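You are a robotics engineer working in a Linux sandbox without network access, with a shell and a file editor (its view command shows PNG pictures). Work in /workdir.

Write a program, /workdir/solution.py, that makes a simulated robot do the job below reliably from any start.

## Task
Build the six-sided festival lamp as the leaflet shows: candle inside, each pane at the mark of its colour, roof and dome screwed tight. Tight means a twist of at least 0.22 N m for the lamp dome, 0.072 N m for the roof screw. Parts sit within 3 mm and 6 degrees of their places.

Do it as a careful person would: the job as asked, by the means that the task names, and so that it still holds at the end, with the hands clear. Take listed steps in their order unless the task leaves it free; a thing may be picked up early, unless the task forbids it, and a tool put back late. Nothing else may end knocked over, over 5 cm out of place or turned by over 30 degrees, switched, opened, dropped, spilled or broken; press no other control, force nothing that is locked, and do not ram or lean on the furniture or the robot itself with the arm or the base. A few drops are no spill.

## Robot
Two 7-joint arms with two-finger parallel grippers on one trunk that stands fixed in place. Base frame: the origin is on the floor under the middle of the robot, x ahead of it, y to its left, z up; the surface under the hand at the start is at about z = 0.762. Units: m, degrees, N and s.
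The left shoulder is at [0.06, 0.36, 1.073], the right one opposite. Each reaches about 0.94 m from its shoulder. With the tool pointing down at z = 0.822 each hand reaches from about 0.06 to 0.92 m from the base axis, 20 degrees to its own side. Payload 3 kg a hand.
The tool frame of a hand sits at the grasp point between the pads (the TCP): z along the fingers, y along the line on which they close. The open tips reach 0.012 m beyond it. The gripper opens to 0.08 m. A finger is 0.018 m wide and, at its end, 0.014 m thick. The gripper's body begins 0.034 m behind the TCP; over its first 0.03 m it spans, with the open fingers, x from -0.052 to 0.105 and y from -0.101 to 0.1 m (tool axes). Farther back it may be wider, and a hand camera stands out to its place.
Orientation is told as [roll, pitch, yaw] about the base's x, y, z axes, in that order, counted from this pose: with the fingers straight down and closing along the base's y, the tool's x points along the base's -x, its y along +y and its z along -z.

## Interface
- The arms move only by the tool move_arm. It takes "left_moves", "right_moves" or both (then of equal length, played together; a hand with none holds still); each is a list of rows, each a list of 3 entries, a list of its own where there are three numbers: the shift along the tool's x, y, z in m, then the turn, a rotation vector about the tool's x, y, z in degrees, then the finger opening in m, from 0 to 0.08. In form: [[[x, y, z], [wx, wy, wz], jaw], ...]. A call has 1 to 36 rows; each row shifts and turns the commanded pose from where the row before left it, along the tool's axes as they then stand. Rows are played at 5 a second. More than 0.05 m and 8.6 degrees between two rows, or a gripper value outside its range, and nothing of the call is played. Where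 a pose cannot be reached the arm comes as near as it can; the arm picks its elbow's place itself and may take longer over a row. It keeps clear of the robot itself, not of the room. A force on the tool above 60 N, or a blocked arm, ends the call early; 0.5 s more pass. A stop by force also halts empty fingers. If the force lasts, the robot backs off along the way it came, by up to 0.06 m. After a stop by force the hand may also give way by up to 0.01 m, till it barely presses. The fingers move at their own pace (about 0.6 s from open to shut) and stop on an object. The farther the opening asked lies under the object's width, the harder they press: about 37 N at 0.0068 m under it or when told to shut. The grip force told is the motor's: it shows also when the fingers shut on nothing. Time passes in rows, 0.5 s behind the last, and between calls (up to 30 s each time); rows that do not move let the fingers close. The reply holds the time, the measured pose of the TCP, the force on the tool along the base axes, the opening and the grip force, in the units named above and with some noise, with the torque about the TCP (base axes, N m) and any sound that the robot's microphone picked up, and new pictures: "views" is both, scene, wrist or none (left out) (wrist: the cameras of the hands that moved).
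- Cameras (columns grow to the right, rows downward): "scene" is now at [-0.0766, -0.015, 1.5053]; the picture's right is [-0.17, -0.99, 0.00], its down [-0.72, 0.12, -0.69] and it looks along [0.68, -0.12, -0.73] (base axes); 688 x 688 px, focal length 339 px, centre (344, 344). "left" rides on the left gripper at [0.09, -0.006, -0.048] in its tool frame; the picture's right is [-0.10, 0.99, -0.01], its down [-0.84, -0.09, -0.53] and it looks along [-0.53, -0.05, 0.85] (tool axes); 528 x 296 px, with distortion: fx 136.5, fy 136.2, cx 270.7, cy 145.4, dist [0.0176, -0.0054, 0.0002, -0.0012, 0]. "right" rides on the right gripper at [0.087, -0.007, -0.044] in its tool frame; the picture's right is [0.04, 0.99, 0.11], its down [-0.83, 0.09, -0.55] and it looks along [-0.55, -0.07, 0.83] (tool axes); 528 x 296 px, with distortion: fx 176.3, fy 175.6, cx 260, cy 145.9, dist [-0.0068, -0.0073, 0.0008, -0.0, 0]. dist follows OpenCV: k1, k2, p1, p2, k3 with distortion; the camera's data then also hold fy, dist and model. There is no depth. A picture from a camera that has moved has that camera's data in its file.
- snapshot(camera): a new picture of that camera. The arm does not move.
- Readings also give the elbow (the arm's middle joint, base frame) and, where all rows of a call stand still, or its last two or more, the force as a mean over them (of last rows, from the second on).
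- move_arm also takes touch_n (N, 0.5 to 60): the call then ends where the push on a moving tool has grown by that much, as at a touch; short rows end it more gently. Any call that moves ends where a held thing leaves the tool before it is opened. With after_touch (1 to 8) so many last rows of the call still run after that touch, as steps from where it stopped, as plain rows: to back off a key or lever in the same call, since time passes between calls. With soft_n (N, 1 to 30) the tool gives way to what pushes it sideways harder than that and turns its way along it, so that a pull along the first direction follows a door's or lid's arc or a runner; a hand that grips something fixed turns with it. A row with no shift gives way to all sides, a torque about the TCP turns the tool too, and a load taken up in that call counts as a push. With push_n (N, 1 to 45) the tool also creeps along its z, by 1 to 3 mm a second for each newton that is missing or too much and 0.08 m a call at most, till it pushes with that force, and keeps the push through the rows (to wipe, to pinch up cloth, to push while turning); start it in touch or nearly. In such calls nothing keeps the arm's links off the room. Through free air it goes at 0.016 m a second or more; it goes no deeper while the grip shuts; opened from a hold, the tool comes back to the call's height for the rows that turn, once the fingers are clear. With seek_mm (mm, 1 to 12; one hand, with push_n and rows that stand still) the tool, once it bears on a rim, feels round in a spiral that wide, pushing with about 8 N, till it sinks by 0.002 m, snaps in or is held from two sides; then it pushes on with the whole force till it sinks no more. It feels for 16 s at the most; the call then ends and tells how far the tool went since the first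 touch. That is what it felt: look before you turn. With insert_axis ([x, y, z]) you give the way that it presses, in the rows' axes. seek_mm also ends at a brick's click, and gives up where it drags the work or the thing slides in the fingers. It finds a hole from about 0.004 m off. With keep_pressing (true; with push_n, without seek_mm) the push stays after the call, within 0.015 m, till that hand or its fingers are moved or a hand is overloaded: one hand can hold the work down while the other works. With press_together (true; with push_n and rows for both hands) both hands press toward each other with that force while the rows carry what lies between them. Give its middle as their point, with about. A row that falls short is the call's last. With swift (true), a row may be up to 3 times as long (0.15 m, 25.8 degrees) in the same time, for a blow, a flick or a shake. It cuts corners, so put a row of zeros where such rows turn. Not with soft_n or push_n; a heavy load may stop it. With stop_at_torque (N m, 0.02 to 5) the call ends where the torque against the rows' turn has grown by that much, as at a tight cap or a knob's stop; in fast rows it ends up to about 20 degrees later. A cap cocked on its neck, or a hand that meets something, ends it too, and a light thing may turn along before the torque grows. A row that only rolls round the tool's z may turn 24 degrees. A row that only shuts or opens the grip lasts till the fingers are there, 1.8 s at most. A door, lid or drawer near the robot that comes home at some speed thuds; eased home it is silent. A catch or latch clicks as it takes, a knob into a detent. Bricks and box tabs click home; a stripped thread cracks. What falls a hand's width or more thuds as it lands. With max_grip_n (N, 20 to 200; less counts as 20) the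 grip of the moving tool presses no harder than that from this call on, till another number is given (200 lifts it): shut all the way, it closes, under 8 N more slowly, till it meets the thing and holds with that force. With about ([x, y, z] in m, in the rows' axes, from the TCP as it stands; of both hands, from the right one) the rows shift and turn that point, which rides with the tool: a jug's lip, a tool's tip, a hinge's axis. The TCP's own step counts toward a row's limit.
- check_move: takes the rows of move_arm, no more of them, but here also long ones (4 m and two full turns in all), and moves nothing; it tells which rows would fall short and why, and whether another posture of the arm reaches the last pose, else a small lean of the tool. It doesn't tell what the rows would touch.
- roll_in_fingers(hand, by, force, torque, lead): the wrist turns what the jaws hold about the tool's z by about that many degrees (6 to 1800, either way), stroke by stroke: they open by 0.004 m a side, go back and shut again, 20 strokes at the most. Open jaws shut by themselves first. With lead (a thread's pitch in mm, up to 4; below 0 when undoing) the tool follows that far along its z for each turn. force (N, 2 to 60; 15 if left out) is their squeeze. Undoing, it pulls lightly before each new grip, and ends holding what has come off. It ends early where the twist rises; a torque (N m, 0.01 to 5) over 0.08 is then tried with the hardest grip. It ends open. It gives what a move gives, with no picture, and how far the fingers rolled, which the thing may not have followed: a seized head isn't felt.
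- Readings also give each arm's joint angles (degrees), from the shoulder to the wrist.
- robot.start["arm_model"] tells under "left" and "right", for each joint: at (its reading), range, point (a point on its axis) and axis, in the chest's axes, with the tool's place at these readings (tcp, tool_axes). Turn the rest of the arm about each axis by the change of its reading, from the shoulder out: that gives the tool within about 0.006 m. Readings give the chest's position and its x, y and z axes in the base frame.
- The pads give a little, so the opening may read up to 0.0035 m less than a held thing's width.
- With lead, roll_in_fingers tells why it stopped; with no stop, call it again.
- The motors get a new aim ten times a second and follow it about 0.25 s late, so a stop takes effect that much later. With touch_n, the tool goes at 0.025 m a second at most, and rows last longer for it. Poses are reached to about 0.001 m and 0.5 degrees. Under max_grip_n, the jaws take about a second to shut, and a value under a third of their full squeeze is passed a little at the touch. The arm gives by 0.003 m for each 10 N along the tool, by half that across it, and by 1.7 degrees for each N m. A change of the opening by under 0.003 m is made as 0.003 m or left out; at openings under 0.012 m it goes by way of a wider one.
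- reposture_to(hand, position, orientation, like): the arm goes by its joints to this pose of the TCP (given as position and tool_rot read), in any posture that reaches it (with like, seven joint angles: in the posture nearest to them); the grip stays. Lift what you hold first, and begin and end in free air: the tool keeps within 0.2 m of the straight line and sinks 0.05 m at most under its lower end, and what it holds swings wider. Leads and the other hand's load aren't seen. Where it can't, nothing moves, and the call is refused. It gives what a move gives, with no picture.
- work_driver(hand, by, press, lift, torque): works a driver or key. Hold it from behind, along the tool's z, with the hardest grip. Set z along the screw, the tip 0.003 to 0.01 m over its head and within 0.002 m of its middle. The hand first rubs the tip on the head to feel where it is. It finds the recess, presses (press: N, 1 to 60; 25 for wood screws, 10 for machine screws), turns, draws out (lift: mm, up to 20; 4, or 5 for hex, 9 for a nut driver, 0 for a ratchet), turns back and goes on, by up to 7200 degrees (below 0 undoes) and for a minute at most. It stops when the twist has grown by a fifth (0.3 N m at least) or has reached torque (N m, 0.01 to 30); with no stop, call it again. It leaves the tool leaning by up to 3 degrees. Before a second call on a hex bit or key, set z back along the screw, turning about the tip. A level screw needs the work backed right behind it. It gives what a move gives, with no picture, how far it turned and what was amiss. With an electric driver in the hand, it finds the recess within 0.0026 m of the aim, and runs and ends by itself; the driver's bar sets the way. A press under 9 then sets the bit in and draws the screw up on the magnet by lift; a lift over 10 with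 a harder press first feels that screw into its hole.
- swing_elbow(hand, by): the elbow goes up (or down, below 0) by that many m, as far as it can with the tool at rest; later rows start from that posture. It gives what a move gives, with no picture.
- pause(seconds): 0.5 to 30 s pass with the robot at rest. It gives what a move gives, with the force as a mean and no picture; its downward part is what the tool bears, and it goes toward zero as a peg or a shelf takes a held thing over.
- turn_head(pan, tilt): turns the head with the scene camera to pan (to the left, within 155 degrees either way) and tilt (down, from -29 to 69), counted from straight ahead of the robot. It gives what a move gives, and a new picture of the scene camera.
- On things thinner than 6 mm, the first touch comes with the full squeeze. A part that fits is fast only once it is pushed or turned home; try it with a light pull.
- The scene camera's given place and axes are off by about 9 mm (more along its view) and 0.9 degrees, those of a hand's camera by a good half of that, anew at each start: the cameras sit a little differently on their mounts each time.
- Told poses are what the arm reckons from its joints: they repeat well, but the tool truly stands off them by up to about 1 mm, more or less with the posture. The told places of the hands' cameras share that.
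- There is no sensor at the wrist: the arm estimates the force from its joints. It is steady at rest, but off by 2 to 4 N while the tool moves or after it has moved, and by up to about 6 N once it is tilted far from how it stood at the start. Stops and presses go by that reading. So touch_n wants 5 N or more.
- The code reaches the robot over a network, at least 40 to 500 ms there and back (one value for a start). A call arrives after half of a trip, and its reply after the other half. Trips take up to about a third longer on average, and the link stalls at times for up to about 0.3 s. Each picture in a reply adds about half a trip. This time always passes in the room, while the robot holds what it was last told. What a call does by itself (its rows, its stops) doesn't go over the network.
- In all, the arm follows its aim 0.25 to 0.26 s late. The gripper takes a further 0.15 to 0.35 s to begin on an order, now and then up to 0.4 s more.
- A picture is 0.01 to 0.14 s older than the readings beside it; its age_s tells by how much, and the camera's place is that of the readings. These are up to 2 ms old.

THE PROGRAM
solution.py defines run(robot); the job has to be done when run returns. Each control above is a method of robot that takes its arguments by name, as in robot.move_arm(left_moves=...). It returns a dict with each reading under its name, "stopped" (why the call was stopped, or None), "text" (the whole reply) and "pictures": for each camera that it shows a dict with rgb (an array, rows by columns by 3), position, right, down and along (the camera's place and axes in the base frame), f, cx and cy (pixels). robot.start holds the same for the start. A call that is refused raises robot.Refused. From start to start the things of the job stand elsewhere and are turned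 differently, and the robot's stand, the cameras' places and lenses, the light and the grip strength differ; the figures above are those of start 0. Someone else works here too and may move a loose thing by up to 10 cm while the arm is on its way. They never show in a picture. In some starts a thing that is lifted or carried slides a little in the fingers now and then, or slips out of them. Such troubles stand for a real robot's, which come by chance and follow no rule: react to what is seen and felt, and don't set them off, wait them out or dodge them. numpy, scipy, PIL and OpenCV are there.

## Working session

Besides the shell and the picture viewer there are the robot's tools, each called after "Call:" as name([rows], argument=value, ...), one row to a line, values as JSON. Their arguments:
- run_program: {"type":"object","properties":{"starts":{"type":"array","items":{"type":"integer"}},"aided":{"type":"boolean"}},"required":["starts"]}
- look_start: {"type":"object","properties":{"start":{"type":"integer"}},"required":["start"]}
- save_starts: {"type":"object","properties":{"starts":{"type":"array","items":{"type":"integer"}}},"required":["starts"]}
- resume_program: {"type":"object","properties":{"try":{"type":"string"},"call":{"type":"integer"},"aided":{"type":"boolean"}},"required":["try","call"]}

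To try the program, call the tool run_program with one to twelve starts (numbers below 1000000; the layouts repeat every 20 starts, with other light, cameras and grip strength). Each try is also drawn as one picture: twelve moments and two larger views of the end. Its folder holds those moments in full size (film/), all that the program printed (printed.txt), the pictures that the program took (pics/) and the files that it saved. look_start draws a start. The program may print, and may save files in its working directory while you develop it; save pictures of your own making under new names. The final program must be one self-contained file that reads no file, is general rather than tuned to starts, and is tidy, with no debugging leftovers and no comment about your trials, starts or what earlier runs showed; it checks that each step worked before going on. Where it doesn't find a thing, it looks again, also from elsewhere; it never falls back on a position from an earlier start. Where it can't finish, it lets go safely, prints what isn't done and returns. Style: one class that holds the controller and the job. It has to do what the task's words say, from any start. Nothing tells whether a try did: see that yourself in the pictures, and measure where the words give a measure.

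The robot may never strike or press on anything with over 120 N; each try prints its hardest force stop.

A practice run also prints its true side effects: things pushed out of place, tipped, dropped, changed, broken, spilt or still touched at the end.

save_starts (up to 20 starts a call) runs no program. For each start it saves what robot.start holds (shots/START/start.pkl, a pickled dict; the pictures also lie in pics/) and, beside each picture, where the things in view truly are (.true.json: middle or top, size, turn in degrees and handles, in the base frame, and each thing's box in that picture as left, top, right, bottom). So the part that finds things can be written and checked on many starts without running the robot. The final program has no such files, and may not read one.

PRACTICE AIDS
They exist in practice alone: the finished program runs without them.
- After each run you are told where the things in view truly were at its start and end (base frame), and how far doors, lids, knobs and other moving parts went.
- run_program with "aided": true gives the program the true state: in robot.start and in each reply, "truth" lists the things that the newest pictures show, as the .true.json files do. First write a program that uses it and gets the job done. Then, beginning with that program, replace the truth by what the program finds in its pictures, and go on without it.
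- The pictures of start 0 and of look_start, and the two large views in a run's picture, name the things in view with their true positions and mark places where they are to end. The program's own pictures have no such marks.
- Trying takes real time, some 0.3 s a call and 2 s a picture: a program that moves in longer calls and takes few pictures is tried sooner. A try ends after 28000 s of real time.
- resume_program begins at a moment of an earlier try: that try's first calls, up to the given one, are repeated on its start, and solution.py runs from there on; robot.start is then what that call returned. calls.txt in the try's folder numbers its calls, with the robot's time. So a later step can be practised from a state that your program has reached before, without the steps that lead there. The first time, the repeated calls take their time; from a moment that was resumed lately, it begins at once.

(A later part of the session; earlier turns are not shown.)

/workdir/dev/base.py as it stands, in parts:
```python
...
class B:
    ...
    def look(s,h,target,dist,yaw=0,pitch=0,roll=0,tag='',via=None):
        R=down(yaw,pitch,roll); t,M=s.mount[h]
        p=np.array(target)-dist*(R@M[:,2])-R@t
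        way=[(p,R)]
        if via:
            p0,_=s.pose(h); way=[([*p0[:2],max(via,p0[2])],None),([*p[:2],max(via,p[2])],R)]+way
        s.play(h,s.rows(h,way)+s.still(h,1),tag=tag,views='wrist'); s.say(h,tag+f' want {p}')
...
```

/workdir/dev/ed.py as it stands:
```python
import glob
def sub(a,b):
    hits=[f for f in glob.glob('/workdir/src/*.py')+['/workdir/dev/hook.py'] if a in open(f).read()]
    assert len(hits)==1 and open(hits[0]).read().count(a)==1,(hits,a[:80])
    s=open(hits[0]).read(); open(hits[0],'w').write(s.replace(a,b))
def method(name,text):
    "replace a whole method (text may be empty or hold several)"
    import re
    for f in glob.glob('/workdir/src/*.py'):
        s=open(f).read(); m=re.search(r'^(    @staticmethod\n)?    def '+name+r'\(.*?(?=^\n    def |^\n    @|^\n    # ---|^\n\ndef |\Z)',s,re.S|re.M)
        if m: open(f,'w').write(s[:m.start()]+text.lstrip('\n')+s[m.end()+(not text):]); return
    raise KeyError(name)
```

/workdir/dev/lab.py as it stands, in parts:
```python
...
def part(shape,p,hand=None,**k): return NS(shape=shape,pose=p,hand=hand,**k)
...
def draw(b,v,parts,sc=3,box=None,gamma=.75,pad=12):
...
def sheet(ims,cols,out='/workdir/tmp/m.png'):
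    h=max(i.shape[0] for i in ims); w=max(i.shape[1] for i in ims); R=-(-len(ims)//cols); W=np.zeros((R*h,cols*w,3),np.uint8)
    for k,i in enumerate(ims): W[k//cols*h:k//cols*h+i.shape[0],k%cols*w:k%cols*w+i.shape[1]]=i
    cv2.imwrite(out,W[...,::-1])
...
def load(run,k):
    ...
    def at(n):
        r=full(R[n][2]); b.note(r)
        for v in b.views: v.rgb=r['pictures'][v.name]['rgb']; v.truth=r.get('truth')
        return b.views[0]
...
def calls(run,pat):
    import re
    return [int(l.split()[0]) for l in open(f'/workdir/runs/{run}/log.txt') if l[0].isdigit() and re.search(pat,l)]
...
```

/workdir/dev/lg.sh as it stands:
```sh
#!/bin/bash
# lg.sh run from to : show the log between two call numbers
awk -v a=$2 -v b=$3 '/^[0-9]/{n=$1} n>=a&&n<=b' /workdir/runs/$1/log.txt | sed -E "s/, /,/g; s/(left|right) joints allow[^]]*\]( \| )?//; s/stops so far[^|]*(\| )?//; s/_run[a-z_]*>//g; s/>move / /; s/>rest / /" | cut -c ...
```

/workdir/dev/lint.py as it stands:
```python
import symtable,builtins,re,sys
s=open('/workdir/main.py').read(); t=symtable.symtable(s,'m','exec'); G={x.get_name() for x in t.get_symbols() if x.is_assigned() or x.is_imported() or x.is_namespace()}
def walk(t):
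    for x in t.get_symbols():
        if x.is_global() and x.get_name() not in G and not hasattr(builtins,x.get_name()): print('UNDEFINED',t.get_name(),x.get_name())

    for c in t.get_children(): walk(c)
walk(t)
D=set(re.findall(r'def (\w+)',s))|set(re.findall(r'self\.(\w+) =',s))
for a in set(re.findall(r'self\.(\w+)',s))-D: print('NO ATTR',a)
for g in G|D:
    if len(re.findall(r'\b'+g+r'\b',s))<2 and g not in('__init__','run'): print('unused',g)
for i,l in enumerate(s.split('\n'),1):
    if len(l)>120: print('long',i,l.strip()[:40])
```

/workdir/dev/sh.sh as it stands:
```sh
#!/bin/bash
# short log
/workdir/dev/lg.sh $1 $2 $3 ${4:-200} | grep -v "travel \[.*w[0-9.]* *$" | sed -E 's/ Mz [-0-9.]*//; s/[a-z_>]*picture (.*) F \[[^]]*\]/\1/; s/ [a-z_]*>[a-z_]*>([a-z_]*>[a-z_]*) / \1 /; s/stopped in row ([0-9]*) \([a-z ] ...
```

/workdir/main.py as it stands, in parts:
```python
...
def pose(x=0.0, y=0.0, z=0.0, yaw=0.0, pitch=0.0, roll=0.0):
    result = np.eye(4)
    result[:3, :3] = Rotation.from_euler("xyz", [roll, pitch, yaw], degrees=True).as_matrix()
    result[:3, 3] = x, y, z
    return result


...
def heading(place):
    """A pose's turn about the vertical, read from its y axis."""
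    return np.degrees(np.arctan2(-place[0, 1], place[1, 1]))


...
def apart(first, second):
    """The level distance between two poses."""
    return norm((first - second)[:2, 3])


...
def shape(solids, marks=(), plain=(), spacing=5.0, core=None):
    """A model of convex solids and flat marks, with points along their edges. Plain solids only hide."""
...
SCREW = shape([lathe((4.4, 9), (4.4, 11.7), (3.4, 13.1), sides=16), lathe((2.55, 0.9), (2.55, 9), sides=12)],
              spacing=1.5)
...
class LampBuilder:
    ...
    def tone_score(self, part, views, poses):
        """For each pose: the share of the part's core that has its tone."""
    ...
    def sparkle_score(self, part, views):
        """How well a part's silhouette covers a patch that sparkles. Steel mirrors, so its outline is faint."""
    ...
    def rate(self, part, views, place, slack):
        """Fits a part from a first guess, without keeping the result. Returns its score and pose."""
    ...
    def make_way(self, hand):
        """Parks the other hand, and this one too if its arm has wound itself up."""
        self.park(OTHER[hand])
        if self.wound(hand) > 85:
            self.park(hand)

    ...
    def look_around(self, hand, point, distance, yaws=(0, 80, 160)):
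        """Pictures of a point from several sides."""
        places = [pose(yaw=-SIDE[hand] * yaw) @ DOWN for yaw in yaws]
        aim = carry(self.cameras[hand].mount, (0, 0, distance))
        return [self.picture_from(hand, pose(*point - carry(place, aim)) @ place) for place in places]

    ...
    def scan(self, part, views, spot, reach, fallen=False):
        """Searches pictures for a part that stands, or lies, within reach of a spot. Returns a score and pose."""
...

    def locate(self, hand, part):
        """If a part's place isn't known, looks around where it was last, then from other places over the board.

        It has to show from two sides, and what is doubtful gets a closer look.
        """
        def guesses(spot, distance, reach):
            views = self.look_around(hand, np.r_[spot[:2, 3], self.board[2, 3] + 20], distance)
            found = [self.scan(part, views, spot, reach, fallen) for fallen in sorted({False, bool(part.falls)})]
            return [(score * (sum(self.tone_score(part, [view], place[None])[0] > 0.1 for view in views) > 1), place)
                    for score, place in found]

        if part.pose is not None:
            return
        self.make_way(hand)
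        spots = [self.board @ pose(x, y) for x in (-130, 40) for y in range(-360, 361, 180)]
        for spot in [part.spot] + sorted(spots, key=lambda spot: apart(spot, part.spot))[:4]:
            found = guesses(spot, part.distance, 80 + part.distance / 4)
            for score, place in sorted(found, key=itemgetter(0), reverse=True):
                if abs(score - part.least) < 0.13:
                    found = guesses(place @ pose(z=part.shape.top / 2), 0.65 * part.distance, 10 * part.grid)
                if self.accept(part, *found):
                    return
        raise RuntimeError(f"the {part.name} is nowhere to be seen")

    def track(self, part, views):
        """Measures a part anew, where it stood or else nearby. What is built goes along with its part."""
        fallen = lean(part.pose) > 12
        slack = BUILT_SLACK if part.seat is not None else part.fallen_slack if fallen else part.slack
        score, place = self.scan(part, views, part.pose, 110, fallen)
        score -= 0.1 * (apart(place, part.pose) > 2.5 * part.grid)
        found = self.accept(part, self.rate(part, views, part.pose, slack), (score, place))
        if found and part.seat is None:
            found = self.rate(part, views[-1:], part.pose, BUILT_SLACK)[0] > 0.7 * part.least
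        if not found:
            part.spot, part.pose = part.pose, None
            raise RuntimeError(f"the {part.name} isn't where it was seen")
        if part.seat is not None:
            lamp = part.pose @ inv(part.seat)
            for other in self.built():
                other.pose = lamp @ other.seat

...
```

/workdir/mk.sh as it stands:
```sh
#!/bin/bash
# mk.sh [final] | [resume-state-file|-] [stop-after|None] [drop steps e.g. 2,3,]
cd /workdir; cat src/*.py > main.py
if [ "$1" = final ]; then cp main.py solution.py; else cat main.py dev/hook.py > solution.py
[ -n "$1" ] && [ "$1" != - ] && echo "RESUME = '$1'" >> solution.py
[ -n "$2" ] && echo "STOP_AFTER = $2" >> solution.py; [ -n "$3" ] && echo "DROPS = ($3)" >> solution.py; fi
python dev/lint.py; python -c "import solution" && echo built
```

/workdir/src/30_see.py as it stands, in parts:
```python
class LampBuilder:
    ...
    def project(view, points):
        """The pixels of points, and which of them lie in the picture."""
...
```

Call:
resume_program(try="043_start57", call=314, aided=true)

```text
start 57: the program ran to its end; ended at 886 s after 110 calls; force stops 0; side effects: none; picture: runs/047_start57/film.png
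truly, at the start (base frame, m): yellow mosaic pane middle [0.494, 0.114, 0.797], turned -90.0 degrees; red mosaic pane middle [0.563, 0.225, 0.797], turned 105.0 degrees; blue mosaic pane middle [0.505, 0.235, 0.797], turned -171.0 degrees; yellow mosaic pane middle [0.658, 0.23, 0.797], turned -168.0 degrees; red mosaic pane middle [0.677, 0.107, 0.8], turned -90.0 degrees; blue mosaic pane middle [0.584, 0.114, 0.797], turned -90.0 degrees; battery candle middle [0.547, -0.222, 0.793], turned -54.0 degrees; lamp roof middle [0.49, -0.361, 0.763], turned -62.0 degrees; roof screw middle [0.438, -0.184, 0.751], turned 124.0 degrees; roof screw middle [0.434, -0.211, 0.751], turned 119.0 degrees; lamp dome middle [0.699, -0.254, 0.78], turned -68.0 degrees; electric cross screwdriver middle [0.617, -0.376, 0.904], turned -125.0 degrees; way bar (green end pushed in: it drives in; red: o middle [0.614, -0.374, 0.853], slid to 0.005 (shut -0.005, open 0.005); electric cross screwdriver shaft middle [0.619, -0.377, 0.8], turned to -0.0 degrees (shut 0.0, open 360.0); tool block middle [0.62, -0.376, 0.78], turned -99.0 degrees; lamp frame middle [0.597, -0.054, 0.806], turned -94.0 degrees
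truly, at the end (base frame, m): red mosaic pane middle [0.566, -0.102, 0.813], turned 146.0 degrees; blue mosaic pane middle [0.573, -0.003, 0.813], turned 26.0 degrees; yellow mosaic pane middle [0.541, -0.051, 0.813], turned 85.0 degrees; red mosaic pane middle [0.63, -0.007, 0.813], turned -34.0 degrees; blue mosaic pane middle [0.622, -0.106, 0.813], turned -154.0 degrees; lamp roof middle [0.599, -0.054, 0.879], turned -94.0 degrees; lamp dome middle [0.699, -0.254, 0.78], turned -68.0 degrees; electric cross screwdriver middle [0.618, -0.377, 0.904], turned -124.0 degrees
truly, parts that move: way bar (green end pushed in: it drives in; red: o slides from -5 (shut) to 5 (open) mm: 5 at the start, 5 to 5 on the way, 5 at the end; electric cross screwdriver shaft turns from 0 (shut) to 360 (open) degrees: -0 at the start, -0 to -0 on the way, -0 at the end
[331] Trouble with starting screw 2: the screw isn't where it was seen
[348] Trouble with starting screw 2: the screw isn't where it was seen
[365] Trouble with starting screw 2: the screw isn't where it was seen
[424] The lamp is built.
[424] sim 886s real 284s
```

```bash
cd /workdir && dev/sh.sh 047_start57 314 430 150 | grep -v "^[0-9]* t[0-9]* r \[" | cut -c1-190
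```

```text
    search screw  True [0.55,0.55] [433.4,-174.7,745.2,0.0,0.0,-148.2] err [0.4,2.3,3.8] yaw 11.8 lean 0.0/74
    search screw  False [0.19,0.32] [433.4,-174.7,745.2,0.0,0.0,-148.2] err [0.4,2.3,3.8] yaw 11.8 lean 0.0/74
!!! Trouble with starting screw 2: the screw isn't where it was seen
    search screw  True [0.58,0.6] [432.2,-176.0,745.2,-0.0,0.0,43.8] err [-0.8,1.0,3.7] yaw 23.8 lean 0.0/74
    search screw  False [0.42,0.31] [432.2,-176.0,745.2,-0.0,0.0,43.8] err [-0.8,1.0,3.7] yaw 23.8 lean 0.0/74
!!! Trouble with starting screw 2: the screw isn't where it was seen
    search screw  True [0.56,0.61] [433.5,-174.8,745.2,-0.0,-0.0,-4.2] err [0.5,2.2,3.7] yaw -24.2 lean 0.0/74
    search screw  False [0.22,0.31] [433.5,-174.8,745.2,-0.0,-0.0,-4.2] err [0.5,2.2,3.7] yaw -24.2 lean 0.0/74
!!! Trouble with starting screw 2: the screw isn't where it was seen
    search screw  True [0.47,0.6] [432.1,-183.6,747.5,74.0,0.0,174.7] err [-0.3,-0.4,1.3] yaw -25.3 lean 74.0/74
    search screw  True [0.44,0.43] [433.4,-184.8,747.5,74.0,0.0,172.8] err [1.2,-1.6,1.3] yaw -27.3 lean 74.0/74
377 t750 r take>settle [434.4,-177.3,790.4] [0.2,-0.2,-2.3] F [-1.2,0.3,0.7] w21.3  
378 t755 r start_screw>lay_free>take [434.2,-177.0,757.0] [0.2,-0.2,-1.8] F [0.3,0.2,0.0] w21.3  r21 TOUCH
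379 t756 r lift>lift [434.4,-176.9,758.5] [0.2,-0.2,-1.8] F [0.5,0.4,-0.6] w21.3  
380 t758 r take>grip [434.4,-177.4,758.2] [-0.1,-0.1,-1.8] F [-1.3,0.2,-0.3] w12.9  
381 t759 r lift>lift [433.9,-176.9,797.9] [-0.1,-0.1,-1.8] F [-0.6,0.7,-1.7] w12.9  
386 t779 r lift>lift [490.7,-361.8,777.3] [-0.5,-0.1,75.2] F [-0.8,0.8,0.4] w12.9  r19 TOUCH
387 t780 r let_go>grip [490.6,-361.8,777.7] [-0.3,-0.1,75.6] F [-0.4,-0.2,-0.8] w19.9  
388 t781 r lift>lift [490.8,-361.5,800.9] [0.0,-0.1,75.7] F [-0.6,1.4,-2.0] w19.9  
    search screw  True [0.59,0.68] [496.3,-365.1,747.4,74.0,0.0,-93.0] err [-113.0,-376.8,-122.8] yaw -26.1 lean 74.0/0
    search screw  True [0.67,0.68] [496.4,-364.2,747.4,74.0,0.0,-86.8] err [0.1,0.4,1.2] yaw -9.9 lean 74.0/74
400 t810 r take>settle [479.1,-365.6,796.1] [0.1,0.0,3.1] F [-0.4,-0.2,-0.7] w19.9  
401 t811 r take>settle [479.0,-365.7,795.8] [0.1,0.0,3.0] F [0.1,-0.1,-0.6] w19.9  
402 t812 r take>settle [478.0,-365.2,794.7] [0.1,-0.1,3.0] F [-0.3,-0.3,-0.1] w19.9  
403 t817 r take_fallen>take [477.9,-364.9,756.9] [0.0,0.0,3.4] F [-1.1,-0.1,0.6] w19.9  
404 t818 r take>grip [477.9,-364.9,756.9] [0.0,0.0,3.4] F [-1.8,-0.2,3.1] w7.3  
405 t820 r lift>lift [477.8,-364.2,831.0] [0.0,0.0,3.4] F [-1.1,1.2,-1.6] w7.3  
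    search screw HELD True [0.45,0.47] [-18.0,-0.3,9.3,-106.2,0.0,-89.6] err [-0.7,-0.4,1.2] yaw -22.7 lean 0.3/1
    search roof  True [0.68,0.71] [597.8,-54.2,860.7,0.1,-0.1,-4.4] err [-0.2,-0.2,0.2] yaw -0.4 lean 0.2/0
411 t832 r bring>settle [590.6,-123.6,894.6] [0.9,74.0,-123.7] F [2.3,3.4,2.0] w7.3  
412 t834 r lift>lift [590.7,-123.3,887.3] [0.7,74.0,-123.8] F [3.2,2.4,2.8] w7.3  r8 TOUCH
413 t835 r let_go>grip [590.8,-123.3,887.2] [0.8,74.0,-123.7] F [3.3,2.5,1.8] w15.4  
414 t836 r lift>lift [590.7,-123.4,911.0] [0.9,74.0,-123.7] F [2.9,2.6,0.6] w15.4  
416 t844 r start_screw>settle [592.5,-120.1,885.7] [0.1,-0.1,45.0] F [-0.4,0.0,0.4] w15.4  
417 t873 r start_screw [593.3,-120.1,884.6] [-0.2,0.5,44.3] F [0.7,0.9,0.9] w14.7  fingers rolled: 360.0 | strokes: 4
418 t874 r start_screw>grip [593.1,-120.0,884.6] [-0.2,0.5,44.3] F [0.8,1.4,0.4] w7.7  
419 t876 r start_screw>lift>lift [593.1,-120.0,884.6] [-0.2,0.5,44.3] F [-0.1,1.1,0.7] w7.7  r6 TOUCH
420 t877 r start_screw>let_go>grip [593.2,-120.0,884.7] [-0.2,0.5,44.3] F [0.5,1.3,0.8] w14.7  
421 t878 r lift>lift [593.1,-119.9,909.1] [-0.3,0.5,44.3] F [-0.5,1.2,-2.0] w14.7  
423 t884 r withdraw>park [595.8,-669.1,1161.5] [0.4,0.2,20.1] F [-0.7,-0.3,-0.5] w14.7  right hand out of reach,approached as far as the arm c
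424 t886 r withdraw>park [593.9,-668.0,1164.3] [0.1,-0.1,20.2] F [0.7,0.6,-1.6] w14.7  
!!! The lamp is built.
!!! sim 886s real 284s
```

```bash
cd /workdir/dev && cat > t49.py <<'E'
from t42 import *
run='047_start57'; b=load(run,11); s=b.screws[1]; s.pose=None; N=calls(run,'PIC'); print(N); sp=pose(433,-177,750); ims=[]
for i in range(0,32,8):
    for name,ns in (('far',N[i:i+3]),('close',N[i+3:i+6]),('both',N[i:i+6]),('hover',N[i+6:i+8])):
        V=[b.at(n-314) for n in ns]; F=[b.scan(s,V,sp,15,f) for f in (0,1)]; o=[]
        for sc,p in F: s.pose=p; o.append((round(sc,2),round(b.tone_score(s,V,p[None])[0],2),round(b.sparkle_score(s,V),2),round(heading(p)))); s.pose=None
        print(name,*[np.array(x) for x in o])
for n in N[:8]+N[24:29]:
    v=b.at(n-314); u=b.project(v,sp[:3,3])[0].astype(int); ims.append(draw(b,v,[],160,np.r_[u-20,u+20]))
sheet(ims,7)
E
python t49.py
```

```text
[316, 318, 320, 322, 324, 326, 329, 331, 333, 335, 337, 339, 341, 343, 346, 348, 350, 352, 354, 356, 358, 360, 363, 365, 367, 369, 371, 374, 376, 390, 392, 394, 397, 399, 408, 410]
far [   0.47    0.86    0.59 -124.  ] [ 0.55  0.83  0.72 21.  ]
close [   0.55    0.89    0.77 -172.  ] [ 0.57  0.94  0.75 87.  ]
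both [  0.52   0.97   0.75 -28.  ] [   0.56    0.97    0.74 -175.  ]
hover [ 0.43  0.83  0.65 20.  ] [  0.56   0.92   0.73 -83.  ]
far [   0.48    0.94    0.65 -124.  ] [   0.55    0.94    0.76 -170.  ]
close [ 0.57  0.94  0.78 20.  ] [   0.6     0.94    0.76 -165.  ]
both [ 0.54  0.94  0.75 68.  ] [   0.6     0.97    0.78 -166.  ]
hover [   0.44    0.79    0.65 -148.  ] [  0.54   0.92   0.73 -79.  ]
far [  0.53   0.77   0.68 164.  ] [   0.54    0.94    0.69 -177.  ]
close [ 0.56  0.94  0.76 -4.  ] [   0.61    0.94    0.81 -157.  ]
both [ 0.54  0.88  0.71 68.  ] [   0.55    0.97    0.72 -176.  ]
hover [ 0.43  0.75  0.61 92.  ] [  0.55   0.92   0.75 -90.  ]
far [ 0.47  0.86  0.64 -4.  ] [  0.61   0.94   0.83 175.  ]
close [  0.44   0.92   0.54 164.  ] [  0.42   0.88   0.5  173.  ]
both [  0.45   0.82   0.61 -52.  ] [   0.5     0.83    0.66 -141.  ]
hover [ 0.05  0.    0.   -4.  ] [  0.15   0.     0.21 -99.  ]
```

View /workdir/tmp/m.png

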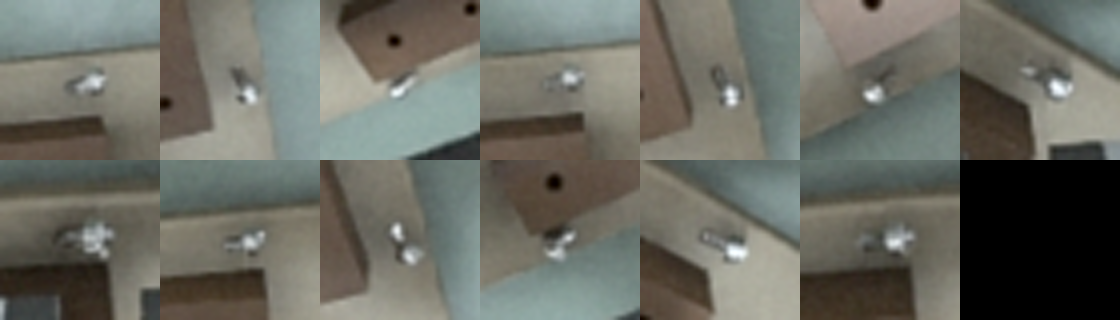

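```bash
cd /workdir/dev && cat > e.py <<'E'
from ed import *
method('accept','''
    @staticmethod
    def accept(part, *found, head_start=1.15):
        """Takes the better of one or two scores and poses, if it is good enough. The first has a head start."""
        good = [(score * favour, place) for (score, place), favour in zip(found, (head_start, 1)) if score > part.least]
        if good:
            part.pose = max(good, key=itemgetter(0))[1]
        return bool(good)
''')
method('locate','''
    def locate(self, hand, part):
        """If a part's place isn't known, looks around where it was last, then from other places over the board.

        It has to show from two sides, and what is doubtful gets a closer look.
        """
        def guesses(views, spot, reach):
            found = [self.scan(part, views, spot, reach, fallen) for fallen in sorted({False, bool(part.falls)})]
            return [(score * (sum(self.tone_score(part, [view], place[None])[0] > 0.1 for view in views) > 1), place)
                    for score, place in found]

        if part.pose is not None:
            return
        self.make_way(hand)
        height = self.board[2, 3] + 20
        spots = [self.board @ pose(x, y) for x in (-130, 40) for y in range(-360, 361, 180)]
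        for spot in [part.spot] + sorted(spots, key=lambda spot: apart(spot, part.spot))[:4]:
            far = self.look_around(hand, np.r_[spot[:2, 3], height], part.distance)
            found = guesses(far, spot, 80 + part.distance / 4)
            for score, place in sorted(found, key=itemgetter(0), reverse=True):
                if -0.13 < score - part.least < 0.17:
                    middle = place @ pose(z=part.shape.top / 2)
                    close = self.look_around(hand, np.r_[middle[:2, 3], height], 0.65 * part.distance, (120, 40, -40))
                    found = guesses(far + close, middle, 10 * part.grid)
                if self.accept(part, *found, head_start=1 if part.shape is SCREW else 1.15):
                    return
        raise RuntimeError(f"the {part.name} is nowhere to be seen")
''')
sub('''        score, place = self.scan(part, views, part.pose, 110, fallen)
        score -= 0.1 * (apart(place, part.pose) > 2.5 * part.grid)
        found = self.accept(part, self.rate(part, views, part.pose, slack), (score, place))
''','''        stayed, here = self.rate(part, views, part.pose, slack)
        moved, there = self.scan(part, views, part.pose, 110, fallen)
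        moved -= 0.1 * (apart(there, part.pose) > 2.5 * part.grid)
        found = self.accept(part, (1.15 * stayed, here), (moved, there), head_start=1)
''')
E
python e.py; cd ..; ./mk.sh
```

```text
built
```

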